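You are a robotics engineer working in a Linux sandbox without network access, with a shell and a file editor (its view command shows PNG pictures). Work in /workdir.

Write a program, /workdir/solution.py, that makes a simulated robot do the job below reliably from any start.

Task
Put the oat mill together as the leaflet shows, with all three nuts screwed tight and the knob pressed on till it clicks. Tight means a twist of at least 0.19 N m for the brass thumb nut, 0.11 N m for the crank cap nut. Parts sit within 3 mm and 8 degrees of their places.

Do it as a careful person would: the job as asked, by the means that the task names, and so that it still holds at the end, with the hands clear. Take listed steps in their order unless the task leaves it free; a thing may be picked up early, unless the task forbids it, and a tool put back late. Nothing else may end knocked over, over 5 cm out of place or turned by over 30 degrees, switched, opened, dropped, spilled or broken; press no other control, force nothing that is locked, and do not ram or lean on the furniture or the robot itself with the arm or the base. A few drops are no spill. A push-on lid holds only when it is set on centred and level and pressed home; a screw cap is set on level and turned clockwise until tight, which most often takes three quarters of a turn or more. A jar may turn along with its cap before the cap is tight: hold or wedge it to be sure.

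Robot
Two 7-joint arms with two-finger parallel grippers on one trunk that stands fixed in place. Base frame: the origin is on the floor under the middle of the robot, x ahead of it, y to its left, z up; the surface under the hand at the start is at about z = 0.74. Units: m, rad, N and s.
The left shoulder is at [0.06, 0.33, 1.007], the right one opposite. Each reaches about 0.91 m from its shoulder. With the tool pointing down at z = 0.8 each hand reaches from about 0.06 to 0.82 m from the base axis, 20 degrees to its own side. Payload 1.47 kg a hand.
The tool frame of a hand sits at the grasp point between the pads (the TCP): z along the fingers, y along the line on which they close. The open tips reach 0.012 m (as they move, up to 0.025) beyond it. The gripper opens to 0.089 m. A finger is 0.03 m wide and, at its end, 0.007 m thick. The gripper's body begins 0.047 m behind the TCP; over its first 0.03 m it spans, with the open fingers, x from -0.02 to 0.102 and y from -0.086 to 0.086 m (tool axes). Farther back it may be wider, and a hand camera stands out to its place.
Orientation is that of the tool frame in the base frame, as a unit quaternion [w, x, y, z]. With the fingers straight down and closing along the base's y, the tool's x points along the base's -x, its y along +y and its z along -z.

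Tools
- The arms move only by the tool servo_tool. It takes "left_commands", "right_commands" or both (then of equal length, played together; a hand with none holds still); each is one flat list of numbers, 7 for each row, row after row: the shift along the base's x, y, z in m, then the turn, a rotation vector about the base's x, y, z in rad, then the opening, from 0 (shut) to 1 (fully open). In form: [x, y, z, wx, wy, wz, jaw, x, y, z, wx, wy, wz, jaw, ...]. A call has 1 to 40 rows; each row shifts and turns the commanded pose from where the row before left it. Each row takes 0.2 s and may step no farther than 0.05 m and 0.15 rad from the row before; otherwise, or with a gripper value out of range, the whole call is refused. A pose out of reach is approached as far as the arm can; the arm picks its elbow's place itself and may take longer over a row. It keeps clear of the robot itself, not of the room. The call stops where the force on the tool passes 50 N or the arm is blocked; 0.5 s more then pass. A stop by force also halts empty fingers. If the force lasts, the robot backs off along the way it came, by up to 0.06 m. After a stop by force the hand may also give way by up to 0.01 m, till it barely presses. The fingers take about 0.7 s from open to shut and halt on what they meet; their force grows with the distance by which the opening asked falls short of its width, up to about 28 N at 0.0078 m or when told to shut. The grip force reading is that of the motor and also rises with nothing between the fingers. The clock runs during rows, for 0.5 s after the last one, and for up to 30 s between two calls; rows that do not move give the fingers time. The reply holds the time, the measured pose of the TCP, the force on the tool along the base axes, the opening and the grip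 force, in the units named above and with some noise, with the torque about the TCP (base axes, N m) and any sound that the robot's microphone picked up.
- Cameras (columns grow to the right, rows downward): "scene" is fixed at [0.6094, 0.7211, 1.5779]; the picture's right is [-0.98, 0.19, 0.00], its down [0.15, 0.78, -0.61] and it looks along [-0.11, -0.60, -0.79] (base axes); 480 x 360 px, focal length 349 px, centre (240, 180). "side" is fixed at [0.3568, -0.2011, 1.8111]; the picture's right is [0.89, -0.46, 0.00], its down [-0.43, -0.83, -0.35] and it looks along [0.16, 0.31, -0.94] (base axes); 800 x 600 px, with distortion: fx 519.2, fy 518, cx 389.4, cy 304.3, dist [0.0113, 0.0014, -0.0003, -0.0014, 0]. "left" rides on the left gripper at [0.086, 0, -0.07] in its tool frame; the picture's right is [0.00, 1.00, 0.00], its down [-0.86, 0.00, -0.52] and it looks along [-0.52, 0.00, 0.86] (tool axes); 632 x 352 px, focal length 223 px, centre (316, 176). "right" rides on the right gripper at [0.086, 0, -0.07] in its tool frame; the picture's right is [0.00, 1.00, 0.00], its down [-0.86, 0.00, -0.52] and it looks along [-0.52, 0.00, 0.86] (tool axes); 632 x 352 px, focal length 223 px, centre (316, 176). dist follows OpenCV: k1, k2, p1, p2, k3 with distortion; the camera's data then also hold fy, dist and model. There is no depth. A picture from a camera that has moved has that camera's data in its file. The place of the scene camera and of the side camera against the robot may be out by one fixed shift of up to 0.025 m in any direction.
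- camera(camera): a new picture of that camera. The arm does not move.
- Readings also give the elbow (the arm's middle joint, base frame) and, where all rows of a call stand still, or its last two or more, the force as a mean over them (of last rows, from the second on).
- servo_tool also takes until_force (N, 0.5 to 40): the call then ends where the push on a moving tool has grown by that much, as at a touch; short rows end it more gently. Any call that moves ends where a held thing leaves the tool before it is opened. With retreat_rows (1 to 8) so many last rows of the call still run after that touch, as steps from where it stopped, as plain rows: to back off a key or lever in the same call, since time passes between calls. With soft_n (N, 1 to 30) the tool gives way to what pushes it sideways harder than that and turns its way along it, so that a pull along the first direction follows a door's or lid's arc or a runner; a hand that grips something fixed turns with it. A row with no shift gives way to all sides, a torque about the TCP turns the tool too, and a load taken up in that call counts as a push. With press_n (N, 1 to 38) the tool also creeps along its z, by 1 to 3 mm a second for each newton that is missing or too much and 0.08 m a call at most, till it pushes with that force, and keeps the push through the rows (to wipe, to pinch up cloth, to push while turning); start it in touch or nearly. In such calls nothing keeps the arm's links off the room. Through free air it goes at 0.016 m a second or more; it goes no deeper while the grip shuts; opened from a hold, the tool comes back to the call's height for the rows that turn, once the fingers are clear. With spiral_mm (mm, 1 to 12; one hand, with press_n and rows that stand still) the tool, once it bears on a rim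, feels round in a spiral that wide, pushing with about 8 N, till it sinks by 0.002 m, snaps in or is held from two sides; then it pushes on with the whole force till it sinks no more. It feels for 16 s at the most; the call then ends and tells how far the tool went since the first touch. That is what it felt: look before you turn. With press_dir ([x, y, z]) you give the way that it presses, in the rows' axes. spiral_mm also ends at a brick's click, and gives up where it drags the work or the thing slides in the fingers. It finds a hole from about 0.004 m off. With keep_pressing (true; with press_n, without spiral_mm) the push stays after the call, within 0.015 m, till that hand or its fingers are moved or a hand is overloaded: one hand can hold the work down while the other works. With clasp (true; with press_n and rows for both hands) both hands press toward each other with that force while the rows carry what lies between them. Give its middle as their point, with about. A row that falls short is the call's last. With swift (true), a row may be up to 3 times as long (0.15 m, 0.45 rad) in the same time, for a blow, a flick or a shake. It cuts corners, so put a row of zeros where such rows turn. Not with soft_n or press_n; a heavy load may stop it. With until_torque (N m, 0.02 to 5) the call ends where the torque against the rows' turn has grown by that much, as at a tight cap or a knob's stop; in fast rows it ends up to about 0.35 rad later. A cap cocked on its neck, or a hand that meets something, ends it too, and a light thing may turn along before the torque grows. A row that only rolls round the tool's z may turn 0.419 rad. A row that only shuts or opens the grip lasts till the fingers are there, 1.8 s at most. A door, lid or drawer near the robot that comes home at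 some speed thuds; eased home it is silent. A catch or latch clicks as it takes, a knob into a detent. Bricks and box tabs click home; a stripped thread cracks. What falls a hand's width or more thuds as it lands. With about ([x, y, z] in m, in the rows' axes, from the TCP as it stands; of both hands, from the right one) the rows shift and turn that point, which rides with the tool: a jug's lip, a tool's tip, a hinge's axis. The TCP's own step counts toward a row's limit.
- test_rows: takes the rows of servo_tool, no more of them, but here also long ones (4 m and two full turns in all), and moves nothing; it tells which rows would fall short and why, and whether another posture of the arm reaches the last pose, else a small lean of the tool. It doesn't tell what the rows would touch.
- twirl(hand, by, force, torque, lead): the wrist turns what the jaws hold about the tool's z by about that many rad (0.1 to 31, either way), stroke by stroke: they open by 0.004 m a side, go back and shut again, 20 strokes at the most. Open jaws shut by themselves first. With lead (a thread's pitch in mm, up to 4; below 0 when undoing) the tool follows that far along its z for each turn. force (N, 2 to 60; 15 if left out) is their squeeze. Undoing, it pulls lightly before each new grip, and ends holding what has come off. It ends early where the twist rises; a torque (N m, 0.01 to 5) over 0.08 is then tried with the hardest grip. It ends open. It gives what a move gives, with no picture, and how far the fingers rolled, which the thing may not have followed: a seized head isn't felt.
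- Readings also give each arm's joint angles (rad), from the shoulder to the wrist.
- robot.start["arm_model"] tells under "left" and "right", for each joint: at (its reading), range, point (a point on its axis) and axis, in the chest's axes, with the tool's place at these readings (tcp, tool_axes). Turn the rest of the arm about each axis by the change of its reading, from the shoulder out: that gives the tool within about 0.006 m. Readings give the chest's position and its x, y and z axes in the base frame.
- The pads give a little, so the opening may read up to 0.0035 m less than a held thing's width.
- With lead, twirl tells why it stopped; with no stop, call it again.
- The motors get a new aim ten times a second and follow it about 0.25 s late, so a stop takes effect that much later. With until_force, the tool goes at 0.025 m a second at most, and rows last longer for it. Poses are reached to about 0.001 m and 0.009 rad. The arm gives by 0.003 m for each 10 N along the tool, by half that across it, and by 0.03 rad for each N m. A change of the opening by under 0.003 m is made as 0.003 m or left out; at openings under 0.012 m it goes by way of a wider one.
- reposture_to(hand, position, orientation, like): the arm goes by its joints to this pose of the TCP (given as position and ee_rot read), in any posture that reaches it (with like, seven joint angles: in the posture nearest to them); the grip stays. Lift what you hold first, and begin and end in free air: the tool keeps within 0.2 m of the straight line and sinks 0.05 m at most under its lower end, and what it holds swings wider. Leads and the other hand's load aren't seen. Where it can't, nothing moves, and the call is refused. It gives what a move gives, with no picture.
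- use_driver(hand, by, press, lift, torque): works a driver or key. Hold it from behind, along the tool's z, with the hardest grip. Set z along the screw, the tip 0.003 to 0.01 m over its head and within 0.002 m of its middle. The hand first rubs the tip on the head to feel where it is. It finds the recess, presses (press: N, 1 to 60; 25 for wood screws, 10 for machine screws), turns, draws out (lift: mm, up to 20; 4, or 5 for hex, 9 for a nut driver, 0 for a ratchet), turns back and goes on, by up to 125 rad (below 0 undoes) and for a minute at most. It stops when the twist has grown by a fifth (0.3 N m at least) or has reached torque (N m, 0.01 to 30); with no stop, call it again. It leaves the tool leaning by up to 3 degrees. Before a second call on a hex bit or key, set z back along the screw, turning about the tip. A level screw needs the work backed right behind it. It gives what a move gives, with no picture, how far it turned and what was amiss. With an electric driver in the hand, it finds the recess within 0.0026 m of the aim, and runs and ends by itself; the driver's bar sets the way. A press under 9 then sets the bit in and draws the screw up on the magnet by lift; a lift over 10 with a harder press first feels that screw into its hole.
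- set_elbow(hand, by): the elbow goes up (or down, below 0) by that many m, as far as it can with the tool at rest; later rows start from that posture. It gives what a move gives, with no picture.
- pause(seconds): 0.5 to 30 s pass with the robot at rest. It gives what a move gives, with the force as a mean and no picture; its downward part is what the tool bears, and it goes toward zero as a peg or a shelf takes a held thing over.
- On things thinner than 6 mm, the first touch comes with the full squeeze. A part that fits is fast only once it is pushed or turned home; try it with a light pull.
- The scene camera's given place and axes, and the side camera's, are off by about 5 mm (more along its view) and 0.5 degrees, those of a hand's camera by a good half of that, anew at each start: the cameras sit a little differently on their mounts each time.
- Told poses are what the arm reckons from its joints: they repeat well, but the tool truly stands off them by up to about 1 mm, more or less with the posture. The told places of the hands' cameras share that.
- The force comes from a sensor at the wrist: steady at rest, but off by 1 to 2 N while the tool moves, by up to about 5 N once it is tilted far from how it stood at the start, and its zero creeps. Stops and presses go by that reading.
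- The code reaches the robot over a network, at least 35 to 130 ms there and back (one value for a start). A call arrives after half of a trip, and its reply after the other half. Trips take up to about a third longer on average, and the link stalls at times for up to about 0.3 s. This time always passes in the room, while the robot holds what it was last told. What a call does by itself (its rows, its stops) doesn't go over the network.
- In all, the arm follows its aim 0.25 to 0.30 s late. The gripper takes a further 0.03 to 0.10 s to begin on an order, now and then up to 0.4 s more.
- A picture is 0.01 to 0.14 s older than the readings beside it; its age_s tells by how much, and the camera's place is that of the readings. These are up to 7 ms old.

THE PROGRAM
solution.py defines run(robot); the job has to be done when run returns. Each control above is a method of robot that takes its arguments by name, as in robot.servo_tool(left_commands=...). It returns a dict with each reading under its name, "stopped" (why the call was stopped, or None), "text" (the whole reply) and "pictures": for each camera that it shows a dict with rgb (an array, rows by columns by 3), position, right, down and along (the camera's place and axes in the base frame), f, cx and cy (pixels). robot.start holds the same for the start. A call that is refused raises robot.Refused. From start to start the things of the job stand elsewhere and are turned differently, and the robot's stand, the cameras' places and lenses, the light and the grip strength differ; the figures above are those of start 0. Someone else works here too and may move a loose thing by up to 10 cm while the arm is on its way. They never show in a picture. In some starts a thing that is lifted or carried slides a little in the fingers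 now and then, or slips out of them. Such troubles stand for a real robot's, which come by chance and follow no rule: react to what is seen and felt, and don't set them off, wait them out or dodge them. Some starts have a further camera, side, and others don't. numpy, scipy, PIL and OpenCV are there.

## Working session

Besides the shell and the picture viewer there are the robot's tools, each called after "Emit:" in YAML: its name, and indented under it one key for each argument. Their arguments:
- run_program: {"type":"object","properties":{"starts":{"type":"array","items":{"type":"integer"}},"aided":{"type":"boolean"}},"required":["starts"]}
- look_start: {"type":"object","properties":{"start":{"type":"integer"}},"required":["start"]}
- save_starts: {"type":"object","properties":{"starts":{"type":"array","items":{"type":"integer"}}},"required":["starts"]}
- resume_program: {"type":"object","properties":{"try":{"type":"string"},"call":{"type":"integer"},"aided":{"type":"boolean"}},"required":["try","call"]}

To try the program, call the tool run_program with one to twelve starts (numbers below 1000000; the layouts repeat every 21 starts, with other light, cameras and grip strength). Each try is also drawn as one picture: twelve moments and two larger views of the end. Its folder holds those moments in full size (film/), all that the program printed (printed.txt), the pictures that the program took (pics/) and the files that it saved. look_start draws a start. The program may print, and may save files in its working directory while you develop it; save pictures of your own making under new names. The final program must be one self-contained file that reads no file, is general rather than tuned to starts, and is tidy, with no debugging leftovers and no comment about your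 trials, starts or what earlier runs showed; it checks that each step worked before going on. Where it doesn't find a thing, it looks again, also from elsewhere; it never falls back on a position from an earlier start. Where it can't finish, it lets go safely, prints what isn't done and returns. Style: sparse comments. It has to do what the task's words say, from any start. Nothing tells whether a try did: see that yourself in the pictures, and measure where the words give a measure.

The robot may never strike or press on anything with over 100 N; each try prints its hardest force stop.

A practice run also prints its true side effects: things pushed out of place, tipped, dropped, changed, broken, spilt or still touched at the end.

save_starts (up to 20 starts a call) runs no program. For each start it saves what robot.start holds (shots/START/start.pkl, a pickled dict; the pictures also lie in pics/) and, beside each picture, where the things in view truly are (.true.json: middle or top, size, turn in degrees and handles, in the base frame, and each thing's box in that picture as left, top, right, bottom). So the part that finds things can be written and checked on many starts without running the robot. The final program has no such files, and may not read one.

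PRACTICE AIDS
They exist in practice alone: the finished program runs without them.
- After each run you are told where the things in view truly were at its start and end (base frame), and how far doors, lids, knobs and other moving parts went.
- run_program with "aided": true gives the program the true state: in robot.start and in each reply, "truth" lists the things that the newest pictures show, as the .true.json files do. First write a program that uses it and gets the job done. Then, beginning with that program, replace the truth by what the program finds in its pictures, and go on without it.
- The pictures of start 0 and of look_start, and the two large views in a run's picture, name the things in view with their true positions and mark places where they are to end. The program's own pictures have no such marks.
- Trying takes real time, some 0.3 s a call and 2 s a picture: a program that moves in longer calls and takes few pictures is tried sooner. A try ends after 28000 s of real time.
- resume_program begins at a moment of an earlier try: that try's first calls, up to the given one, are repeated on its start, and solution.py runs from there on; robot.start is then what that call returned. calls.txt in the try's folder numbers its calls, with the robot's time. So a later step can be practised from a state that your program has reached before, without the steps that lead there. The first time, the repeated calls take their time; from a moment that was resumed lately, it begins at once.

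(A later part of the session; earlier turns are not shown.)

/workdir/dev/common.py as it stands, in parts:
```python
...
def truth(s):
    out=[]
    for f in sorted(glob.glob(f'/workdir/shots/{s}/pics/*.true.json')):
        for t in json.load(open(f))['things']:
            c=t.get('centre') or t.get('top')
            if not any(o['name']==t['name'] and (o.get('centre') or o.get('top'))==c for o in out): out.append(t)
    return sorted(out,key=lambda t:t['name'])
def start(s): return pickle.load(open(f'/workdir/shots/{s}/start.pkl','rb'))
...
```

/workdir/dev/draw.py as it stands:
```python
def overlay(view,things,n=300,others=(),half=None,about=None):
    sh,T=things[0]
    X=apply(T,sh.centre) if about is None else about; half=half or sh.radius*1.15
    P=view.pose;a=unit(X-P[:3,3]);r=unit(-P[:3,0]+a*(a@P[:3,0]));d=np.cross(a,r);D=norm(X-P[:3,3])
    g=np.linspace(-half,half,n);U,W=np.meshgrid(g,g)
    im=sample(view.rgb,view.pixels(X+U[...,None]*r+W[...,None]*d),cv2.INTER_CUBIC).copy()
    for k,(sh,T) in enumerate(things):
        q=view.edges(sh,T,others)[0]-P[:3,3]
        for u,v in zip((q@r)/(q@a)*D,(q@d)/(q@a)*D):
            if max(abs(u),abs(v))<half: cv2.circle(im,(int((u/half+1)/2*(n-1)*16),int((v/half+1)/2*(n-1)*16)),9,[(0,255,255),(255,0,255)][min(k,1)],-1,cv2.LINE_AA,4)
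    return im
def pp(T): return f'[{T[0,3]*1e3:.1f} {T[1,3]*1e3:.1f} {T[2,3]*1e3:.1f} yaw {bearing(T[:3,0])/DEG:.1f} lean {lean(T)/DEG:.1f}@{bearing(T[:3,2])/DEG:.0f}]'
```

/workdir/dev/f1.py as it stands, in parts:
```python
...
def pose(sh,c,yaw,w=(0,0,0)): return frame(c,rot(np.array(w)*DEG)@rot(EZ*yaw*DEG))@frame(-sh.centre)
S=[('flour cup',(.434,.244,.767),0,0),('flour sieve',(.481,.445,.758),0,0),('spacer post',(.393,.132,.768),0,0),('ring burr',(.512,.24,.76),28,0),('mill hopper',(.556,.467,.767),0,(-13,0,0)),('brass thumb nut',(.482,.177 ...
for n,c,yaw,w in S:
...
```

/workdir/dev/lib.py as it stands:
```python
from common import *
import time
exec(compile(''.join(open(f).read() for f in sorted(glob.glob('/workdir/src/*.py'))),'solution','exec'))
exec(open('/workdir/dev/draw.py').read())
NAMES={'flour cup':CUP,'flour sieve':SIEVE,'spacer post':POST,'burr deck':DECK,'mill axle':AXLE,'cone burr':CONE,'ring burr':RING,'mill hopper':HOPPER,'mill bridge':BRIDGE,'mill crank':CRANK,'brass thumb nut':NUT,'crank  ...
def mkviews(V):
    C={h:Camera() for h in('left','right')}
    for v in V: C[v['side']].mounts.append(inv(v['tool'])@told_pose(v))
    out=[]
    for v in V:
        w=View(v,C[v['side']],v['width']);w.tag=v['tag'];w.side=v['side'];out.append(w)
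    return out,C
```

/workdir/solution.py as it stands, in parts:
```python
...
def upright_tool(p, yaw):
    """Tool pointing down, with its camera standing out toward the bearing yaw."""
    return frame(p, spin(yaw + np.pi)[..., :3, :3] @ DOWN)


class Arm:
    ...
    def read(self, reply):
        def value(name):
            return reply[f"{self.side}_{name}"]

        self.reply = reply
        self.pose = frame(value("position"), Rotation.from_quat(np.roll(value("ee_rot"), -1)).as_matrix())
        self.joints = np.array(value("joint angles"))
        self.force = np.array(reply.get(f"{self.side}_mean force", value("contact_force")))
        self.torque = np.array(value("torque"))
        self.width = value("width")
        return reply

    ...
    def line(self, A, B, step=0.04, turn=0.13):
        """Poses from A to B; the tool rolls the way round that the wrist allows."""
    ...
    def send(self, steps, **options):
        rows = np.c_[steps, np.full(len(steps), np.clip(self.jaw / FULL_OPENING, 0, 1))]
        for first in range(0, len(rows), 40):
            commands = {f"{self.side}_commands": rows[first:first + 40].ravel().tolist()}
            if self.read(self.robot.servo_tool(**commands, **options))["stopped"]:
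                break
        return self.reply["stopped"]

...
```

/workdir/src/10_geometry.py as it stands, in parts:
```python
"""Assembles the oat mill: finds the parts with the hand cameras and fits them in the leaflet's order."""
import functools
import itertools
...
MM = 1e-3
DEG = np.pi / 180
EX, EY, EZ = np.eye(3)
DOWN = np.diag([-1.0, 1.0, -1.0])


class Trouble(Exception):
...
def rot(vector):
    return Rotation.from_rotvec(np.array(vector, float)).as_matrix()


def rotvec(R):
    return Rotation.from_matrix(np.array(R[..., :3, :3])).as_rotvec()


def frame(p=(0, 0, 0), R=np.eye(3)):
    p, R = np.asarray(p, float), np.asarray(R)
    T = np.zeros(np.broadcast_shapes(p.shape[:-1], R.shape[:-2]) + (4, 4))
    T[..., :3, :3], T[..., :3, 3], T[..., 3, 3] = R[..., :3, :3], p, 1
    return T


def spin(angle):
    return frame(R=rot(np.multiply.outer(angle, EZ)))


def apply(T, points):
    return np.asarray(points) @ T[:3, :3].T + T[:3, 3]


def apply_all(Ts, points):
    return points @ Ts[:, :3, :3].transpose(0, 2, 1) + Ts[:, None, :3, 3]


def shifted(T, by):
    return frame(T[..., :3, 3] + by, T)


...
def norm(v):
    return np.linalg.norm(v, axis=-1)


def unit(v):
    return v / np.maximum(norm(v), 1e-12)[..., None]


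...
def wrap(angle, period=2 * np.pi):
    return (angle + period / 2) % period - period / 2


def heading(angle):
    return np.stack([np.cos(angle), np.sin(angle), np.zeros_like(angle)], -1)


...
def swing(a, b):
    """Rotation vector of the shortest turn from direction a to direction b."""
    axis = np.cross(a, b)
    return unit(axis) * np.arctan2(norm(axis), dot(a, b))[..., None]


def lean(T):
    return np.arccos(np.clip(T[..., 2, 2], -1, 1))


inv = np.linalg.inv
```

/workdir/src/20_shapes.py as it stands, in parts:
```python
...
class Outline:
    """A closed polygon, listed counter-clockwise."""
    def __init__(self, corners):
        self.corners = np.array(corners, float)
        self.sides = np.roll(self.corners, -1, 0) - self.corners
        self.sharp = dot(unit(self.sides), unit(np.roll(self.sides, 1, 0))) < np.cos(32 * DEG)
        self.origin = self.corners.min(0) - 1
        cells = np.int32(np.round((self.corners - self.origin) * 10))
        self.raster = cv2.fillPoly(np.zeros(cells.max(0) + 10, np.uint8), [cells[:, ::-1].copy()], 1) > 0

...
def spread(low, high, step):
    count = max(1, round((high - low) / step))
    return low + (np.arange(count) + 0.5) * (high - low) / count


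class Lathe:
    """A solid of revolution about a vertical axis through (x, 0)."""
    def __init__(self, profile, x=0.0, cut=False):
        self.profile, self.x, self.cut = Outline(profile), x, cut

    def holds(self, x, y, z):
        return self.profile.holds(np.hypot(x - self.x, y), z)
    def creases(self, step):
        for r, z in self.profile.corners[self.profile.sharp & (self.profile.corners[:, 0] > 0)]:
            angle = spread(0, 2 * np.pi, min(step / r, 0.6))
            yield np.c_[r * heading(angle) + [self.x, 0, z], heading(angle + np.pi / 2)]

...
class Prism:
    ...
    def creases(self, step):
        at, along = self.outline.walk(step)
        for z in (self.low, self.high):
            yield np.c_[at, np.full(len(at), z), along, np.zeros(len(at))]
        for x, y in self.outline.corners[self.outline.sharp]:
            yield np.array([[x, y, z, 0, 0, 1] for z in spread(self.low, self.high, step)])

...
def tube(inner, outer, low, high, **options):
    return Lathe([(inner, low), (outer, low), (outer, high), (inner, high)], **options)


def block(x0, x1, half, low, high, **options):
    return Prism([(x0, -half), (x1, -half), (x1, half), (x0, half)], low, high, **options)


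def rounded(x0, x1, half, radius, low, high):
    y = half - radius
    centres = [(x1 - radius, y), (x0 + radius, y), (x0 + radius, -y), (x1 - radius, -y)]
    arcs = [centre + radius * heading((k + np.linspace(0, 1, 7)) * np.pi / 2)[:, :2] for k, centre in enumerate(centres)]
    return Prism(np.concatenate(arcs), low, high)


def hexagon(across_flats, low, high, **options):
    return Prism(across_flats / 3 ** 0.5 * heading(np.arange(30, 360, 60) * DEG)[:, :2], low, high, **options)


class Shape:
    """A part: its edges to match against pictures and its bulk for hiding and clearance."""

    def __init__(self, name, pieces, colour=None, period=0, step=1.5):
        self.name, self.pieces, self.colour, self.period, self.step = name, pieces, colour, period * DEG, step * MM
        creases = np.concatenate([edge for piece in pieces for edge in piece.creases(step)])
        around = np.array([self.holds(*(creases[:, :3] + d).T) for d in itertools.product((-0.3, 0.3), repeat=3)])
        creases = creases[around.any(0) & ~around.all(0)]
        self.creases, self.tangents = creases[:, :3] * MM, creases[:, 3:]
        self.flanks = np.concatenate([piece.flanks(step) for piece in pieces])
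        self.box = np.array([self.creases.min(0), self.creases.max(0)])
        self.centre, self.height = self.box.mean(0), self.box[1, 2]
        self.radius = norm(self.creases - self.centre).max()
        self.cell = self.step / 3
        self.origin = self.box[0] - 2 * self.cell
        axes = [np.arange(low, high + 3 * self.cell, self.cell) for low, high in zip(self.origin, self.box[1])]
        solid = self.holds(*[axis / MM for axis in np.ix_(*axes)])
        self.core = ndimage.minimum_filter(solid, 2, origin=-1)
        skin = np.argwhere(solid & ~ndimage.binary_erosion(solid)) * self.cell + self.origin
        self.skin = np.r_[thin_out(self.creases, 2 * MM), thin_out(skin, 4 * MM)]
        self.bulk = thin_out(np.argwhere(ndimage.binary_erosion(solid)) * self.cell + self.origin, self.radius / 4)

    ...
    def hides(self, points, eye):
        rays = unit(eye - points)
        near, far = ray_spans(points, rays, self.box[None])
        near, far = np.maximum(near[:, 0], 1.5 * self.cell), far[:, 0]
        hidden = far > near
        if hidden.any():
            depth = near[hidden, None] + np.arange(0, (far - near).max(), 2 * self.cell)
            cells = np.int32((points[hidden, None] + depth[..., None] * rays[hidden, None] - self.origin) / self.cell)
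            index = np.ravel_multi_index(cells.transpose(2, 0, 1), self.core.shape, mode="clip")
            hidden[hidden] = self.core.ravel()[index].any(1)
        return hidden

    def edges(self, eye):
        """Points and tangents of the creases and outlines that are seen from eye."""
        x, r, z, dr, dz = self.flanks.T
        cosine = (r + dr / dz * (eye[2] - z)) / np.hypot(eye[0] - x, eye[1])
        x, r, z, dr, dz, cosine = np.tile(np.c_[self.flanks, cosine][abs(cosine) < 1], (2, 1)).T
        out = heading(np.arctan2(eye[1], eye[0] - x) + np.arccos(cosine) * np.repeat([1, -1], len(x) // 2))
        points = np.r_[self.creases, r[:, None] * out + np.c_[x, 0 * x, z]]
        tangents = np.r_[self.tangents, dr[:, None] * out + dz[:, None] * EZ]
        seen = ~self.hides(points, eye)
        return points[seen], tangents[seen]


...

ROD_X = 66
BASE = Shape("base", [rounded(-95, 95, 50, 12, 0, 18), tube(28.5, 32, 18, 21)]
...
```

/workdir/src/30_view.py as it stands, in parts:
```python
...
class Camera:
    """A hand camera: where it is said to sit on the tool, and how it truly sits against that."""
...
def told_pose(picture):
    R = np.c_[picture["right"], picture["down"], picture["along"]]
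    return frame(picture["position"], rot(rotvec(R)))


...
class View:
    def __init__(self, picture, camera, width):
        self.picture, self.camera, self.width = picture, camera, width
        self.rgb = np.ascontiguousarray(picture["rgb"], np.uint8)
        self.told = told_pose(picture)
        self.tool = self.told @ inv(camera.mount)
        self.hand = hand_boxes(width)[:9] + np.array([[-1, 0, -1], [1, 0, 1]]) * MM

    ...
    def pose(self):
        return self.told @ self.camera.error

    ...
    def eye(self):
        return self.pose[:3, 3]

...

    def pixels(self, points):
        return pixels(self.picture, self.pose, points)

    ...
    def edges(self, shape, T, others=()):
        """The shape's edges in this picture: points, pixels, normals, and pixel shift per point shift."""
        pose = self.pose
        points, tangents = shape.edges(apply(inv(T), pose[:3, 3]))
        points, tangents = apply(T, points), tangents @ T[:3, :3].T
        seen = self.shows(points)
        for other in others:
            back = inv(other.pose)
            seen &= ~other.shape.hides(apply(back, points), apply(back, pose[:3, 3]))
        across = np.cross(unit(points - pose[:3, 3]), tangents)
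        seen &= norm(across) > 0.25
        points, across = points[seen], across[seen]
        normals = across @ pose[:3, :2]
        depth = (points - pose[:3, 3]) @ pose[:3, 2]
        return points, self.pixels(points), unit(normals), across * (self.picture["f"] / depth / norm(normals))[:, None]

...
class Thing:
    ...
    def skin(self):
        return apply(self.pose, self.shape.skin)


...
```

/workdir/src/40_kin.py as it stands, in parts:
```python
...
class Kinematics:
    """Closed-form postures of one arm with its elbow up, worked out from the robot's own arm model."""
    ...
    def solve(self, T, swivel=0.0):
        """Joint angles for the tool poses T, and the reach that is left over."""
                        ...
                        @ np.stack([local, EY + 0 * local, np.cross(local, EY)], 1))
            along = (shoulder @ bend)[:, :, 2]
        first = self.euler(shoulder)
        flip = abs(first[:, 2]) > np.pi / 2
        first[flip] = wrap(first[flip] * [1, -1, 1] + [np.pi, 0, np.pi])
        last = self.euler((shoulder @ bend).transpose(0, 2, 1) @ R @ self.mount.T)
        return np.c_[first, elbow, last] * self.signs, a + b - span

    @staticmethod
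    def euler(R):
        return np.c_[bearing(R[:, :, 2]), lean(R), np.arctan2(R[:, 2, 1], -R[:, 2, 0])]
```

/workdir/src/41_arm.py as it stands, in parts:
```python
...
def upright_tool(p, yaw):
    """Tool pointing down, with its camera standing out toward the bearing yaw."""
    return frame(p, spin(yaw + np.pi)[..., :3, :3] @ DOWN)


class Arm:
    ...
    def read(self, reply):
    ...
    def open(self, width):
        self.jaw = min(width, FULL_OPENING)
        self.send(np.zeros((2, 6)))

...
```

View /workdir/v/a.png

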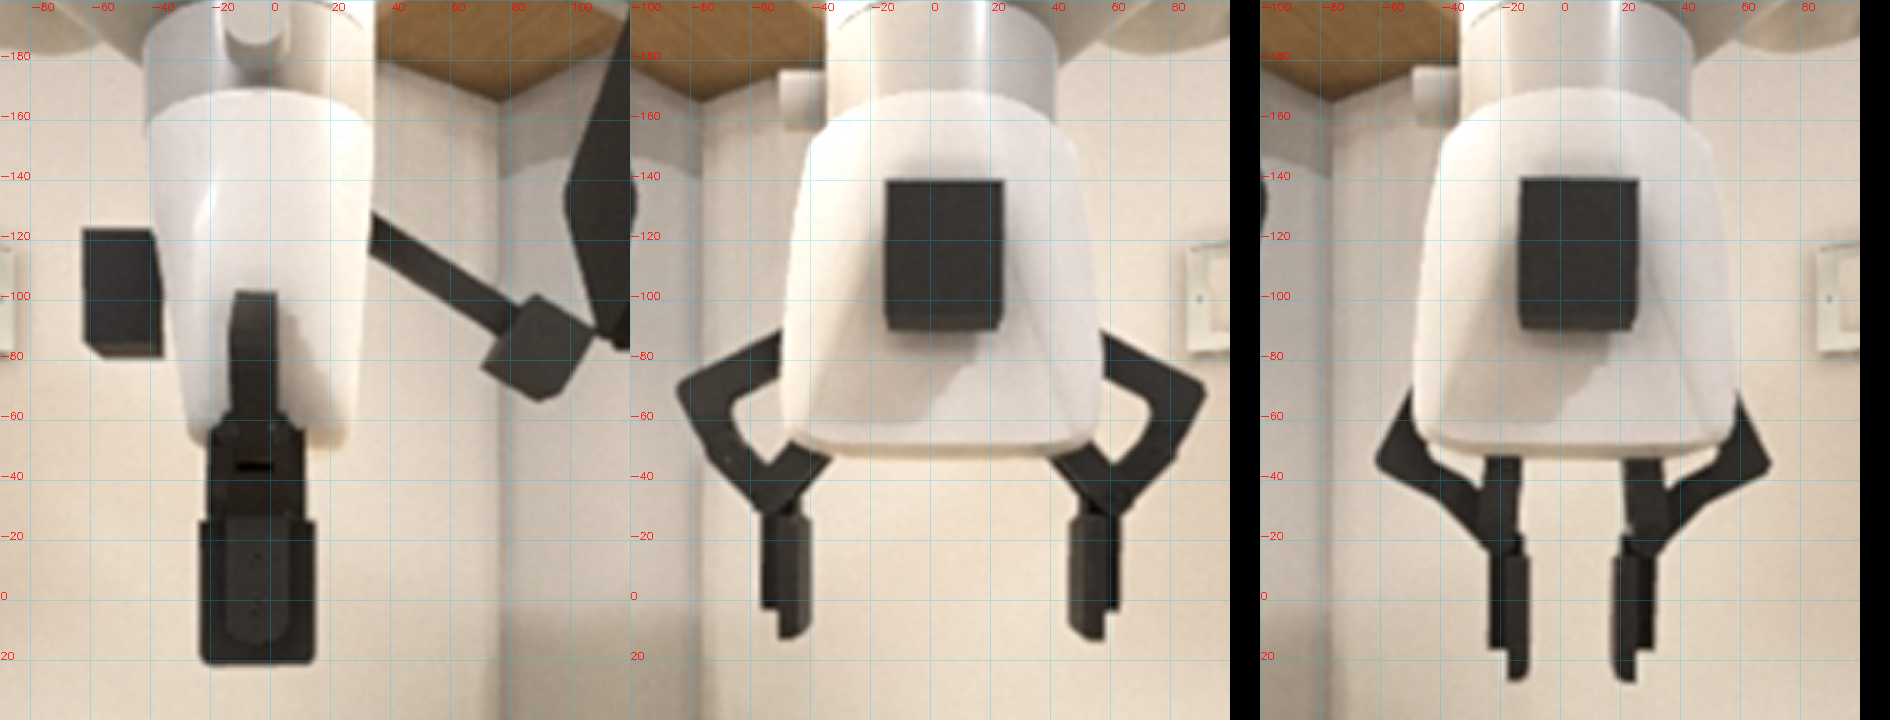

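```bash
cd /workdir && cat > src/15_hand.py <<'E'


# The hand, in its tool frame

FULL_OPENING = 0.0887


def fingertip(width):
    """How far the tips reach beyond the tool's origin; they swing on links as they shut."""
    return np.sqrt(0.055 ** 2 - (0.0355 - (FULL_OPENING - width) / 2) ** 2) - 0.030


def hand_boxes(width):
    h, t = width / 2 / MM, fingertip(width) / MM
    finger = np.array([[[-15.5, h, t - 10], [15.5, h + 7, t]],
                       [[-15.5, h, t - 40], [15.5, h + 12, t - 10]],
                       [[-14, h, t - 70], [14, h + 26, t - 40]],
                       [[-8, h, -90], [8, min(h + 53, 87), t - 52]]])
    body = [[[-26, -54, -70], [26, 54, -47]], [[-32, -54, -100], [32, 54, -70]], [[-40, -54, -190], [40, 54, -100]],
            [[-60, -17, -130], [80, 17, -80]], [[70, -17, -104], [114, 17, -65]], [[-55, -55, -290], [55, 55, -190]]]
    return np.concatenate([finger, np.sort(finger * [1, -1, 1], axis=1), body]) * MM


def swept_boxes(shut, opened):
    a, b = hand_boxes(shut), hand_boxes(opened)
    return np.stack([np.minimum(a, b)[:, 0], np.maximum(a, b)[:, 1]], 1)


def box_corners(boxes):
    return np.array([corner for box in boxes for corner in itertools.product(*box.T)])


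def box_gaps(Ts, boxes, points, enough):
    """For each pose of the boxes, their least distance from the points, up to enough."""
    gaps = np.full(len(Ts), float(enough))
    low, high = boxes[:, 0].min(0) - enough, boxes[:, 1].max(0) + enough
    for first in range(0, len(Ts), 72):
        batch = Ts[first:first + 72]
        corners = apply_all(batch, box_corners(boxes))
        near = points[((points > corners.min((0, 1)) - enough) & (points < corners.max((0, 1)) + enough)).all(1)]
        back = np.float32(inv(batch))
        local = back[:, :3, :3] @ np.float32(near.T) + back[:, :3, 3:]
        owner, index = np.nonzero(((local > np.float32(low)[:, None]) & (local < np.float32(high)[:, None])).all(1))
        local = np.ascontiguousarray(local[owner, :, index].T)
        for a, b in np.float32(boxes[..., None]):
            distance = (abs(local - (a + b) / 2) - (b - a) / 2).max(0)
            close = distance < enough
            np.minimum.at(gaps, first + owner[close], np.float64(distance[close]))
    return gaps
E
python - <<'E'
import re
p='/workdir/src/20_shapes.py';s=open(p).read()
s=s[:s.index('ROD_X = 66')]
s=s.replace('''    def __init__(self, name, pieces, colour=None, period=0, step=1.5):
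        self.name, self.pieces, self.colour, self.period, self.step = name, pieces, colour, period * DEG, step * MM
''','''    def __init__(self, name, pieces, colour, grip=None, period=0, step=1.2):
        self.name, self.pieces, self.colour, self.grip = name, pieces, colour, grip
        self.period, self.step = period * DEG, step * MM
''')
s=s.replace("        hidden = far > near\n","        hidden = (far > near) & (self.colour != \"glass\")\n")
s=s.replace("        seen = ~self.hides(points, eye)\n","        seen = ~self.hides(points + np.r_[0 * self.creases, out * self.cell], eye)\n")
s+='''Grip = collections.namedtuple("Grip", "width low high turn offsets", defaults=(10, (0,)))

ROD_X, PIN_X = 66, 75
ROD_HOLES = [tube(0, 3.6, 0, 12, x=x, cut=True) for x in (-ROD_X, ROD_X)]
RODS = [Lathe([(0, 18), (3, 18), (3, 166.5), (2, 168), (0, 168)], x=x) for x in (-ROD_X, ROD_X)]

BASE = Shape("base", [rounded(-95, 95, 50, 12, 0, 18), tube(28.5, 32, 18, 21), *RODS], "red", period=180, step=3)
CUP = Shape("flour cup", [Lathe([(0, 0), (27, 0), (27, 37), (24.5, 37), (24.5, 2), (0, 2)])],
            "metal", Grip(54, 8, 37), step=2)
SIEVE = Shape("flour sieve", [Lathe([(0, 0), (23.5, 0), (23.5, 5), (27, 5), (27, 18), (24.4, 18), (20, 6), (20, 1), (0, 1)])],
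              "metal", Grip(54, 5, 18), step=2)
POST = Shape("spacer post", [tube(3.6, 9, 0, 56)], "dark", Grip(18, 10, 56))
DECK = Shape("burr deck", [tube(23, 27, 12, 20), block(-28, 28, 4.2, 12, 20, cut=True), block(-82, 82, 28, 0, 12),
                           tube(0, 17.5, 0, 12, cut=True), block(-1.5, 1.5, 18, 8, 12), tube(0, 7, 0, 12),
                           tube(0, 3.3, 0, 12, cut=True), *ROD_HOLES],
             "wood", Grip(56, 0, 12, 180, (0, -14, 14, -28, 28)), 180, 2)
AXLE = Shape("axle", [tube(0, 3, 0, 11), tube(0, 7, 11, 14), hexagon(8, 14, 103), tube(0, 2.8, 103, 113)],
             "metal", Grip(8, 60, 103, 60), 60, 1.5)
CONE = Shape("cone burr", [Lathe([(0, 0), (14, 0), (14, 3), (9.3, 16), (8.8, 17), (8.8, 28), (0, 28)]),
                           hexagon(8.6, 0, 28, cut=True)], "pale", Grip(17.6, 17, 28), 60, 1)
RING = Shape("ring burr", [block(-27, 27, 3, 0, 6), Lathe([(0, 0), (22, 0), (22, 21), (21, 22), (0, 22)]),
                           tube(0, 14.7, 0, 22, cut=True)], "dark", Grip(44, 6, 21), 180)
HOPPER = Shape("hopper", [tube(22.6, 26.4, 0, 15.6), Lathe([(22.6, 16.2), (26.4, 16.2), (28.5, 42), (25.8, 42)])],
               "glass", Grip(57, 28, 42), step=2)
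BRIDGE = Shape("bridge", [block(-82, 82, 12, 0, 12), tube(0, 8.5, 0, 12), tube(0, 5.2, 0, 12, cut=True), *ROD_HOLES],
               "wood", Grip(24, 0, 12, 180, (0, -14, 14, -28, 28, -42, 42)), 180, 2)
NUT = Shape("thumb nut", [Lathe([(3, 0), (7.5, 0), (7.5, 6), (12.7, 6), (12.9, 11), (12.6, 16), (3, 16)])],
            "brass", Grip(26, 6, 15.5))
CRANK = Shape("crank", [tube(0, 9, 0, 24), rounded(3, 81, 6, 5.9, 20, 24), tube(0, 2.5, 24, 40, x=PIN_X),
                        hexagon(8.6, 0, 24, cut=True)], "metal", Grip(18, 0, 24, 180), 360)
CAP = Shape("cap nut", [Lathe([(3, 0), (12, 0), (12, 12), (10.8, 14.2), (8.5, 16.2), (4.5, 17.6), (0, 18), (0, 12), (3, 12)])],
            "dark", Grip(24, 0, 12))
KNOB = Shape("knob", [Lathe([(2.7, 0), (10.5, 0), (10.5, 18), (13, 26.5), (13, 29.5), (7, 34), (0, 34), (0, 16), (2.7, 16)])],
             "brown", Grip(26, 22, 32))
'''
s=s.replace('''        self.box = np.array([self.creases.min(0), self.creases.max(0)])
''','''        self.box = np.array([self.creases.min(0), self.creases.max(0)])
        self.box[1, 2] = max(piece.high for piece in pieces) * MM
''')
s=s.replace('''        self.profile, self.x, self.cut = Outline(profile), x, cut
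''','''        self.profile, self.x, self.cut = Outline(profile), x, cut
        self.high = self.profile.corners[:, 1].max()
''')
open(p,'w').write(s)
p='/workdir/src/10_geometry.py';s=open(p).read()
s=s.replace('import functools','import collections\nimport functools');open(p,'w').write(s)
E
cd dev; sed -i "s/(.536,-.358,.752),0,(30,88,0)/(.538,-.358,.752),0,(32,80,0)/" f1.py; python f1.py; cat ../runs/009_start21/calls.txt | sed -n '1,12p;60,75p' | cut -c1-200
```

```text
0.9238982200622559
flour cup [433.4 244.0 749.4 yaw -0.0 lean 0.2@49] 0.65 0.12 [-0.   0.1] [-0.1  0.1] [0. 0.] [ 0.1 -0.1]
flour sieve [480.4 445.3 749.2 yaw 0.0 lean 0.1@50] 0.61 0.1 [ 0.1 -0.1] [0.  0.1] [0.1 0. ] [-0.1 -0. ]
spacer post [392.3 131.6 740.2 yaw -0.0 lean 0.3@52] 0.74 0.09 [ 0.4 -0.1] [-0.  -0.2] [0.  0.4] [0.1 0.1]
ring burr [511.2 240.0 749.2 yaw 27.8 lean 0.3@-18] 0.54 0.15 [-0.   0.4] [-0.2  0. ] [ 0.  -0.1] [ 0.4 -0.2]
mill hopper [555.6 462.6 746.4 yaw -0.0 lean 13.2@90] 0.49 0.15 [-0.3  0.3] [0.  0.1] [ 0.  -0.1] [ 0.2 -0.1]
brass thumb nut [481.1 176.6 749.4 yaw -0.0 lean 2.3@55] 0.68 0.1 [0.1 0.5] [ 0. -0.] [-0.2  0.2] [ 0.1 -0.1]
burr deck [477.2 33.3 749.0 yaw 30.8 lean 0.2@71] 0.56 0.18 [-0.2  0.1] [-0.  -0.1] [0.4 0.1] [-0. -0.]
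mill axle [682.1 -75.9 749.1 yaw -87.1 lean 0.2@23] 0.53 0.14 [-0.4  0.1] [-0.3  0.5] [0.4 0.7] [-0.3 -0.1]
cone burr [723.3 -265.6 749.4 yaw 5.6 lean 1.8@104] 0.48 0.12 [-0.  -0.1] [-0.1  0.2] [0.3 0. ] [0. 0.]
mill bridge [415.6 -132.0 746.2 yaw 98.3 lean 14.7@-180] 0.74 0.12 [-0.1  0.4] [ 0.1 -0. ] [0.  0.3] [-0.1 -0.4]
mill crank [484.4 -178.9 750.8 yaw -89.9 lean 13.7@-93] 0.42 0.16 [0. 0.] [ 0.2 -0.1] [-0.1  0.1] [-0.1 -0.1]
crank cap nut [592.2 -215.8 749.8 yaw 0.0 lean 0.9@97] 0.82 0.09 [-0.1  0.1] [ 0.1 -0. ] [ 0. -0.] [-0.3 -0.2]
knob [522.3 -351.7 751.8 yaw 57.0 lean 85.4@-22] 0.54 0.11 [ 0.2 -0.1] [ 0.2 -0.2] [-0.2 -0.2] [-0.1  0.3]
calib [632.0 89.0 748.5 yaw -90.0 lean 0.2@102] 0.59 0.34 [0.2 0.1] [-0.1  0.3] [-0.  -0.2] [-0.1  0.3] [0.3 0.2] [ 0.4 -0.2]
1 3.6 s reposture_to
2 7.3 s reposture_to
3 10.8 s reposture_to
4 10.9 s camera
5 12.7 s reposture_to
6 12.8 s camera
7 14.8 s reposture_to
8 14.9 s camera
9 16.8 s reposture_to
10 16.8 s camera
11 18.9 s reposture_to
12 18.9 s camera
60 111.9 s servo_tool
61 112.0 s camera
62 113.8 s servo_tool
63 115.4 s reposture_to
64 117.2 s servo_tool
65 117.2 s camera
66 119.0 s servo_tool
67 123.3 s reposture_to
68 125.1 s servo_tool
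69 125.1 s camera
70 126.8 s servo_tool
71 133.1 s reposture_to
72 134.9 s servo_tool
73 134.9 s camera
74 136.6 s servo_tool
75 140.4 s reposture_to
```

```bash
cd /workdir && python - <<'E'
p='src/40_kin.py';s=open(p).read()
s=s.replace('''    @staticmethod
    def euler''','''    def tool(self, joints):
        R = list(itertools.accumulate((rot(q[:, None] * axis) for q, axis in zip((joints * self.signs).T, [EZ, EY] * 4)), np.matmul))
        return frame(self.shoulder + R[2] @ self.upper + R[3] @ self.fore + R[5] @ self.hand, R[6] @ self.mount)

    @staticmethod
    def euler''')
open(p,'w').write(s)
p='src/30_view.py';s=open(p).read()
s=s.replace('''    def __init__(self, picture, camera, width):
        self.picture, self.camera, self.width = picture, camera, width
''','''    def __init__(self, picture, camera, width, load=()):
        self.picture, self.camera, self.width, self.load = picture, camera, width, load
''')
s=s.replace('''    def pixels(self, points):
        return pixels(''','''    def from_tool(self):
        view = copy.copy(self)
        view.told, view.tool, view.load = self.camera.mount, np.eye(4), ()
        return view

    def pixels(self, points):
        return pixels(''')
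s=s.replace("for other in others:\n            back","for other in (*others, *self.load):\n            back")
open(p,'w').write(s)
p='src/10_geometry.py';s=open(p).read()
s=s.replace('import functools','import copy\nimport functools');open(p,'w').write(s)
E
cd dev; cat > q.py <<'E'
from lib import *
class R: start=start(0)
for h in('left','right'):
    a=Arm(R,h);k=a.kinematics;print(k.shoulder,k.upper,k.fore,k.hand,k.limits.T,k.signs)
    print(k.tool(a.joints[None])[0]-a.pose)
for sw in(0,-.25):
  for z in(.77,.85,.93,.96,1.0,1.05,1.1):
    o=[]
    for pitch in(0,5,10,20,30,45):
        r=np.arange(.5,1,.001);Ts=upright_tool(np.c_[.06+r,-.33+0*r,z+0*r],0*r)@frame(R=rot(EY*pitch*DEG))
        o.append(r[k.solve(Ts,sw)[1]>.002].max())
    print(sw,z,np.round(o,3))
print(R.start.keys(),R.start['text'][:600])
for s in range(21): print(s,start(s)['chest position'],[t['centre'] for t in truth(s) if t['name']=='mill axle'],end=';')
E
python q.py
```

```text
[0.06   0.3299 1.0071] [ 0.0525 -0.      0.293 ] [-0.0775 -0.      0.3425] [-0.076   0.      0.2468] [[-3.0543 -2.0246 -3.0543 -0.0524 -3.0543 -1.6581 -3.0543]
 [ 3.0543  2.0595  3.0543  3.1591  3.0543  3.1067  3.0543]] [-1.  1. -1.  1. -1.  1. -1.]
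[[ 0.      0.0003  0.0002 -0.0003]
 [ 0.0003  0.     -0.0012 -0.0005]
 [-0.0002 -0.0012 -0.      0.0005]
 [ 0.      0.      0.      0.    ]]
[ 0.06   -0.3301  1.0071] [ 0.0525 -0.      0.293 ] [-0.0775 -0.      0.3426] [-0.0759  0.      0.2468] [[-3.0543 -2.0246 -3.0543 -0.0524 -3.0543 -1.6581 -3.0543]
 [ 3.0543  2.0595  3.0543  3.1591  3.0543  3.1067  3.0543]] [1. 1. 1. 1. 1. 1. 1.]
[[ 0.      0.0027 -0.      0.0004]
 [ 0.0027 -0.     -0.0009 -0.0001]
 [-0.     -0.0009  0.     -0.0004]
 [ 0.      0.      0.      0.    ]]
0 0.77 [0.722 0.744 0.764 0.801 0.833 0.864]
0 0.85 [0.716 0.738 0.76  0.8   0.835 0.874]
0 0.93 [0.7   0.723 0.746 0.789 0.828 0.873]
0 0.96 [0.691 0.714 0.738 0.782 0.823 0.87 ]
0 1.0 [0.676 0.7   0.724 0.771 0.813 0.864]
0 1.05 [0.654 0.679 0.704 0.752 0.797 0.854]
0 1.1 [0.626 0.652 0.678 0.729 0.777 0.838]
-0.25 0.77 [0.722 0.743 0.764 0.801 0.832 0.863]
-0.25 0.85 [0.716 0.738 0.76  0.8   0.835 0.873]
-0.25 0.93 [0.699 0.723 0.745 0.789 0.828 0.873]
-0.25 0.96 [0.691 0.714 0.737 0.782 0.822 0.87 ]
-0.25 1.0 [0.676 0.7   0.724 0.771 0.813 0.864]
-0.25 1.05 [0.654 0.679 0.703 0.752 0.797 0.853]
-0.25 1.1 [0.626 0.652 0.678 0.729 0.777 0.838]
dict_keys(['stopped', 'text', 't', 'left_position', 'left_ee_rot', 'left_contact_force', 'left_torque', 'left_width', 'left_grasp_force', 'left_joint angles', 'left_elbow', 'right_position', 'right_ee_rot', 'right_contact_force', 'right_torque', 'right_width', 'right_grasp_force', 'right_joint angles', 'right_elbow', 'chest position', 'chest axes', 'pictures', 'arm_model']) t: 0.0
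left_position: [0.4076, 0.2198, 1.0484]
left_ee_rot: [0.001, 0.0, 1.0, 0.001]
left_contact_force: [0.0, 0.0, 0.0]
left_torque: [0.0, 0.0, 0.0]
left_width: 0.0887
left_grasp_force: 0.0
left_joint angles: [1.447, -0.677, -0.841, 2.162, -0.49, 1.482, -2.365]
left_elbow: [0.0803, 0.4901, 1.2569]
right_position: [0.3838, -0.0784, 1.0997]
right_ee_rot: [0.0, 0.0, 1.0, 0.0]
right_contact_force: [0.0, 0.0, 0.0]
right_torque: [0.0, 0.0, 0.0]
right_width: 0.0887
right_grasp_force: 0.1
right_joint angles: [0.703, -0.225, -0.037, 1.899, -0.009, 1.468, -2.471]
right_elbow: [0.0501, -0.3409, 1.3039]

0 [0.0, -0.0001, 1.0071] [[0.682, -0.075, 0.806]];1 [-0.0001, 0.0001, 1.0068] [[0.682, -0.175, 0.806]];2 [-0.0002, -0.0, 1.0071] [[0.682, -0.225, 0.806]];3 [0.0001, 0.0002, 1.0068] [[0.682, -0.075, 0.806]];4 [-0.0, -0.0, 1.0069] [[0.732, -0.075, 0.806]];5 [0.0, -0.0001, 1.0071] [[0.732, -0.125, 0.806]];6 [0.0, 0.0, 1.007] [[0.532, -0.125, 0.806]];7 [0.0, 0.0, 1.0069] [[0.682, -0.075, 0.806]];8 [-0.0, 0.0001, 1.007] [[0.682, -0.125, 0.806]];9 [-0.0, 0.0002, 1.0069] [[0.632, -0.175, 0.806]];10 [0.0001, -0.0, 1.0071] [[0.682, -0.225, 0.806]];11 [0.0001, 0.0, 1.0069] [[0.632, -0.125, 0.806]];12 [-0.0001, -0.0001, 1.0069] [[0.582, -0.175, 0.806]];13 [-0.0001, 0.0001, 1.0069] [[0.532, -0.125, 0.806]];14 [0.0, -0.0001, 1.007] [[0.632, -0.025, 0.806]];15 [-0.0001, 0.0001, 1.0069] [[0.732, -0.075, 0.806]];16 [-0.0001, -0.0001, 1.0069] [[0.632, -0.175, 0.806]];17 [-0.0001, 0.0, 1.0072] [[0.632, -0.175, 0.806]];18 [0.0001, 0.0001, 1.0072] [[0.732, -0.175, 0.806]];19 [0.0, -0.0003, 1.0068] [[0.682, -0.125, 0.806]];20 [-0.0, -0.0001, 1.0069] [[0.732, -0.175, 0.806]];
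```

```bash
cd /workdir && cat > src/41_arm.py <<'E'


SWIVEL = -0.25


def upright_tool(p, yaw):
    """Tool pointing down, with its camera standing out toward the bearing yaw."""
    return frame(p, spin(yaw + np.pi)[..., :3, :3] @ DOWN)


class Arm:
    def __init__(self, robot, side):
        self.robot, self.side = robot, side
        self.sign = 1 if side == "left" else -1
        self.kinematics = Kinematics(robot.start["arm_model"][side], np.array(robot.start["chest position"]))
        self.shoulder = self.kinematics.shoulder
        self.parking = upright_tool(self.shoulder + [0.3, 0.04, 0.08], 0)
        self.camera = Camera()
        self.jaw = FULL_OPENING
        self.held = None
        self.read(robot.start)

    def read(self, reply):
        def value(name):
            return reply[f"{self.side}_{name}"]

        self.reply = reply
        self.pose = frame(value("position"), Rotation.from_quat(np.roll(value("ee_rot"), -1)).as_matrix())
        self.joints = np.array(value("joint angles"))
        self.force = np.array(reply.get(f"{self.side}_mean force", value("contact_force")))
        self.torque = np.array(value("torque"))
        self.width = value("width")
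        return reply

    @property
    def load(self):
        return Thing(self.held.shape, self.pose @ self.held.pose)

    def boxes(self):
        boxes = hand_boxes(self.width)
        return np.r_[boxes, [[self.held.skin.min(0), self.held.skin.max(0)]]] if self.held else boxes

    def posture(self, T):
        return self.kinematics.solve(T[None], SWIVEL)[0][0]

    def strain(self, Ts):
        """How awkward each tool pose is for the arm; infinite where it is out of reach."""
        q, spare = self.kinematics.solve(Ts, SWIVEL)
        low, high = self.kinematics.limits.T
        room = np.min(np.c_[q - low, high - q, q[:, 5], 2.25 - abs(q[:, 4])], axis=1)
        cost = (1 - spare / 0.02).clip(0) + (1 - room / 0.6).clip(0) + (np.pi - lean(Ts)) ** 2
        return np.where((spare > 2 * MM) & (room > 0.2), cost, np.inf)

    def reaches(self, Ts):
        return np.isfinite(self.strain(Ts))

    def drawn_in(self, T):
        """T, or the nearest pose within reach on the way from it to the shoulder."""
        inward = unit((self.shoulder - T[:3, 3]) * [1, 1, 0])
        Ts = shifted(T, np.arange(0, 0.2, 0.01)[:, None] * inward)
        return Ts[np.argmax(self.reaches(Ts))]

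    def sweep(self, A, B):
        """The tool's poses while the joints go evenly from A to B."""
        a, b = self.posture(A), self.posture(B)
        return self.kinematics.tool(np.linspace(a, b, 3 + int(norm((A - B)[:3, 3]) / 0.02 + abs(a - b).max() / 0.12)))

    def send(self, steps, **options):
        rows = np.c_[steps, np.full(len(steps), np.clip(self.jaw / FULL_OPENING, 0, 1))]
        for first in range(0, len(rows), 40):
            commands = {f"{self.side}_commands": rows[first:first + 40].ravel().tolist()}
            if self.read(self.robot.servo_tool(**commands, **options))["stopped"]:
                break
        return self.reply["stopped"]

    def follow(self, poses, rest=1, **options):
        poses = np.concatenate([self.pose[None], poses])
        steps = np.c_[np.diff(poses[:, :3, 3], axis=0), rotvec(poses[1:] @ inv(poses[:-1]))]
        return self.send(np.r_[steps, np.zeros((rest, 6))], **options)

    def move(self, T, step=0.025, rest=1, **options):
        return self.follow(line(self.pose, T, step), rest, **options)

    def rest(self, rows=3, **options):
        return self.send(np.zeros((rows, 6)), **options)

    def open(self, width):
        self.jaw = min(width, FULL_OPENING)
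        self.rest()

    def reposture(self, T):
        quaternion = np.roll(Rotation.from_matrix(T[:3, :3]).as_quat(), 1)
        return self.read(self.robot.reposture_to(hand=self.side, position=T[:3, 3].tolist(), orientation=quaternion.tolist(),
                                                 like=self.posture(T).tolist()))["stopped"]

    def look(self):
        picture = self.robot.camera(camera=self.side)["pictures"][self.side]
        self.camera.mounts.append(inv(self.pose) @ told_pose(picture))
        return View(picture, self.camera, self.width, [self.load] if self.held else ())
E
python - <<'E'
p='/workdir/src/10_geometry.py';s=open(p).read()
s=s.replace('''inv = np.linalg.inv
''','''def line(A, B, step):
    """Poses along the straight way from A to B, without A."""
    shift, turn = (B - A)[:3, 3], rotvec(B @ inv(A))
    count = int(np.ceil(max(norm(shift) / step, norm(turn) / min(0.12, 15 * step), 1)))
    share = np.arange(1, count + 1)[:, None] / count
    return frame(A[:3, 3] + share * shift, rot(share * turn) @ A[:3, :3])
''').replace("DOWN = np.diag([-1.0, 1.0, -1.0])\n","DOWN = np.diag([-1.0, 1.0, -1.0])\ninv = np.linalg.inv\n")
open(p,'w').write(s)
E
cat > src/50_bench.py <<'E'


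# The bench and what stands on it

class Bench:
    def __init__(self):
        self.table = None
        self.board = None
        self.base = None
        self.loose, self.fitted = [], []
        self.scenery = np.zeros((0, 3))

    def ground(self, points, rim=0.0):
        local = abs((points - self.board.pose[:3, 3]) @ self.board.pose[:3, :2])
        return self.table + self.board.shape.height * (local < self.board.shape.box[1, :2] + rim).all(-1)

    def things(self, without=None):
        return [thing for thing in (self.base, *self.fitted, *self.loose) if thing is not without]

    def around(self, thing, distance=0.06):
        return [other for other in self.things(thing)
                if norm(other.centre - thing.centre) < distance + other.shape.radius + thing.shape.radius]

    def obstacles(self, without=None):
        return np.concatenate([self.scenery] + [thing.skin for thing in self.things(without)])

    def gaps(self, Ts, boxes, points, enough):
        """Clearance of the boxes at each pose; the ground is known well and needs half as much."""
        corners = apply_all(Ts, box_corners(boxes))
        gaps = np.minimum(2 * (corners[..., 2] - self.ground(corners, MM)).min(1), enough)
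        above = gaps > 0
        gaps[above] = np.minimum(gaps[above], box_gaps(Ts[above], boxes, points, enough))
        return gaps
E
cat > src/70_plan.py <<'E'


# Choosing grasps

PITCHES = np.array([0, 8, -8, 16, -16, 24, -24, 32, -32, 40, -40, 50, 60, 70, 80, 90]) * DEG
ROOMY, TIGHT = 7 * MM, 1.5 * MM
SPREADS = (16 * MM, 7 * MM)
RELEASE = 9 * MM

Plan = collections.namedtuple("Plan", "cost arm grasp spread")


def purchase(shape, grasp):
    """Length in millimetres over which the pads bear on the shape."""
    grip = shape.grip
    tip = fingertip(grip.width * MM)
    middle = apply(grasp, tip * EZ)[0]
    best = 0
    for x in middle + np.arange(-12, 13, 4) * MM if len(grip.offsets) > 1 else [0]:
        on_pad = apply(inv(grasp), x * EX + spread(grip.low, grip.high, 0.5)[:, None] * EZ * MM)
        inset = np.minimum(15 * MM - abs(on_pad[:, 0]), 19 * MM - abs(tip - 19 * MM - on_pad[:, 2]))
        best = max(best, 0.5 * (inset / (4 * MM)).clip(0, 1).sum())
    return best


@functools.lru_cache(None)
def grasps(shape):
    """Tool poses in the shape's frame with their costs, the best first."""
    grip, found = shape.grip, []
    tip = fingertip(grip.width * MM)
    heights = np.arange(max(grip.low - 5, grip.high - 25), grip.high + 6, 1.5)
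    for pitch, x, aside, z in itertools.product(PITCHES, grip.offsets, (0, -4, 4, -8, 8), heights):
        if aside and len(grip.offsets) > 1:
            continue
        grasp = frame(np.array([x + aside, 0, z]) * MM, DOWN @ rot(pitch * EY)) @ frame(-tip * EZ)
        hold = purchase(shape, grasp)
        if hold > 3:
            found.append((10 / min(hold, 16) + abs(x) / 50 + abs(aside) / 25 + 0.3 * abs(pitch) + 0.2 * (pitch < 0), grasp))
    return sorted(found, key=lambda entry: entry[0])


def is_axial(grasp):
    return lean(grasp) > 175 * DEG and norm(grasp[:2, 3]) < 2.5 * MM


def turns(step):
    return np.arange(0, 360, step) * DEG


class Site:
    """Where a hand takes or leaves a part: prices tool poses by reach and by room."""

    def __init__(self, bench, pose, rise, without=None):
        self.bench, self.pose, self.rise = bench, pose, rise
        points = bench.obstacles(without)
        self.points = points[norm(points - pose[:3, 3]) < 0.4]

    def costs(self, arms, Ts, boxes):
        costs = np.array([np.maximum(arm.strain(Ts), arm.strain(shifted(Ts, self.rise * EZ))) for arm in arms])
        possible = np.isfinite(costs).any(0)
        gaps = self.bench.gaps(Ts[possible], boxes, self.points, ROOMY)
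        costs[:, possible] += np.where(gaps > TIGHT, 4 * (1 - gaps / ROOMY) ** 2, np.inf)
        return costs


def plan_grasp(arms, shape, source, target, accept=lambda arm, grasp: True):
    """The best grasp that suits both sites, or None."""
    width, yaws = shape.grip.width * MM, turns(shape.grip.turn)
    fits = abs(wrap(yaws[:, None] - yaws, shape.period or yaws[1])) < DEG
    best = Plan(np.inf, None, None, None)
    for cost, grasp in grasps(shape):
        if cost > best.cost:
            break
        spun = spin(yaws) @ grasp
        tilts = sum(np.pi - lean(site.pose @ spun).max() for site in (source, target))
        if cost + tilts ** 2 / 2 > best.cost:
            continue
        leaving = target.costs(arms, target.pose @ spun, swept_boxes(width, width + RELEASE))
        costs = cost + np.where(fits, leaving[:, None], np.inf).min(2)
        keep = costs.min(0) < best.cost
        keep[keep] = box_gaps(spun[keep], hand_boxes(width + 3 * MM), shape.skin, MM) > 0
        spun, costs = spun[keep], costs[:, keep]
        for narrow, opening in enumerate(SPREADS if keep.any() else ()):
            total = costs + 0.5 * narrow + source.costs(arms, source.pose @ spun, swept_boxes(width, width + opening))
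            for a, k in np.argwhere(total < best.cost):
                if total[a, k] < best.cost and accept(arms[a], spun[k]):
                    best = Plan(total[a, k], arms[a], spun[k], opening)
    return best if best.arm else None
E
cat > dev/world21.py <<'E'
def P(x,y,z,yaw=0,l=0,az=0): return frame(np.array([x,y,z])*MM,rot(swing(EZ,EZ*np.cos(l*DEG)+np.sin(l*DEG)*heading(az*DEG))))@spin(yaw*DEG)
def world21():
    b=Bench();b.table=.740
    sh=Shape('board',[block(-159,159,362,0,9)],'pine',step=9);b.board=Thing(sh,P(591,85,740))
    b.base=Thing(BASE,P(632,89.2,749,-90))
    b.loose=[Thing(s,P(*p)) for s,p in[(CUP,(433.4,244,749.2)),(SIEVE,(480.4,445.3,749.2)),(POST,(392.3,131.6,740.2)),(POST,(729,99.5,749)),(POST,(682,350,749)),(POST,(723,483,740)),(RING,(511.2,240,749.2,28)),(HOPPER,(555.6,462.6,746.4,90,13.2,90)),(NUT,(481.4,177,749)),(NUT,(733,-145.7,749)),(DECK,(477.2,33.3,749,30.8)),(AXLE,(682.1,-75.9,749.1,-90)),(CONE,(723.1,-265,749,5.6)),(BRIDGE,(415.6,-132,746.2,98.1,14.7,180)),(CRANK,(484.4,-178.9,750.8,-90,13.7,-93)),(CAP,(592.1,-215.7,749)),(KNOB,(522.3,-351.7,751,-22,85.4,-22))]]
    b.scenery=np.r_[np.array([[.79+.5*z,y,.74+z] for z in np.arange(0,.28,.01) for y in np.arange(-.12,.34,.01)]),apply(b.board.pose,sh.creases),np.array([[x,-.52,z] for x in np.arange(.3,.9,.015) for z in np.arange(.74,1.3,.015)])]
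    return b
CAL21={'left':[-1.14,-2.14,-4.06,-0.11,0.14,-0.24],'right':[0.44,-0.3,-5.15,0.37,-0.11,-0.14]}
E
cd dev; cat > q.py <<'E'
from lib import *
exec(open('world21.py').read())
class R: start=start(0)
A=[Arm(R,h) for h in('left','right')]
b=world21()
for sh,x,z,e in[(CUP,0,18,21),(SIEVE,0,50,55),(POST,-66,18,168),(POST,66,18,168),(DECK,0,74,168),(AXLE,0,75,86),(CONE,0,89,188),(RING,0,86,188),(HOPPER,0,94,188),(POST,-66,86,168),(POST,66,86,168),(BRIDGE,0,142,188),(NUT,-66,154,168),(NUT,66,154,168),(CRANK,0,154,188),(CAP,0,178,188),(KNOB,75,178,194)]:
    goal=b.base.pose@frame((x*MM,0,z*MM));t=time.time();n=len(grasps(sh));t1=time.time()
    ps=[(plan_grasp(A,sh,Site(b,th.pose,.03,th),Site(b,goal,(e-z+15)*MM,th),lambda a,g:sh not in(NUT,CAP) or is_axial(g)),th) for th in b.loose if th.shape is sh]
    p,th=min(ps,key=lambda e:e[0].cost if e[0] else 99)
    print(sh.name,n,round(t1-t,1),round(time.time()-t1,1),p and (round(p.cost,2),p.arm.side,p.spread,'pitch',round(np.arcsin(p.grasp[2,0])/DEG),'tip',(apply(p.grasp,EZ*fingertip(sh.grip.width*MM))*1e3).round(1)))
    th.pose=goal;b.loose.remove(th);b.fitted.append(th)
E
python q.py
```

```text
flour cup 990 0.1 0.1 (np.float64(0.67), 'left', 0.016, 'pitch', 0, 'tip', array([ 0.,  0., 18.]))
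flour sieve 669 0.1 1.7 (np.float64(2.0), 'left', 0.016, 'pitch', 0, 'tip', array([ 0. ,  0. , 10.5]))
spacer post 990 0.1 6.4 (np.float64(1.46), 'left', 0.016, 'pitch', 32, 'tip', array([ 0. ,  0. , 35.5]))
spacer post 990 0.0 4.8 (np.float64(1.46), 'left', 0.016, 'pitch', 32, 'tip', array([ 0. ,  0. , 35.5]))
burr deck 1025 0.2 1.8 (np.float64(1.94), 'left', 0.016, 'pitch', 0, 'tip', array([14. , -0. ,  2.5]))
axle 990 0.1 0.1 (np.float64(0.71), 'right', 0.016, 'pitch', 8, 'tip', array([ 0.,  0., 78.]))
cone burr 582 0.0 1.6 (np.float64(2.54), 'right', 0.016, 'pitch', 24, 'tip', array([ 0. ,  0. , 16.5]))
ring burr 763 0.1 5.1 (np.float64(5.34), 'right', 0.016, 'pitch', 32, 'tip', array([ 0.,  8., 19.]))
hopper 718 0.1 0.4 (np.float64(1.17), 'left', 0.016, 'pitch', 24, 'tip', array([ 0. ,  0. , 27.5]))
spacer post 990 0.0 0.1 (np.float64(0.69), 'left', 0.016, 'pitch', 0, 'tip', array([ 0. ,  0. , 35.5]))
spacer post 990 0.0 0.1 (np.float64(0.69), 'left', 0.016, 'pitch', 0, 'tip', array([ 0. ,  0. , 35.5]))
bridge 1435 0.3 2.5 (np.float64(1.93), 'left', 0.016, 'pitch', 0, 'tip', array([0., 0., 4.]))
thumb nut 514 0.0 4.6 (np.float64(1.44), 'left', 0.016, 'pitch', 0, 'tip', array([0. , 0. , 5.5]))
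thumb nut 514 0.0 0.5 (np.float64(1.62), 'right', 0.016, 'pitch', 0, 'tip', array([0., 0., 7.]))
crank 990 0.1 1.1 (np.float64(1.35), 'left', 0.016, 'pitch', 8, 'tip', array([0., 0., 8.]))
cap nut 632 0.1 7.5 None
knob 533 0.0 0.5 (np.float64(2.43), 'right', 0.016, 'pitch', 50, 'tip', array([ 0.,  0., 17.]))
```

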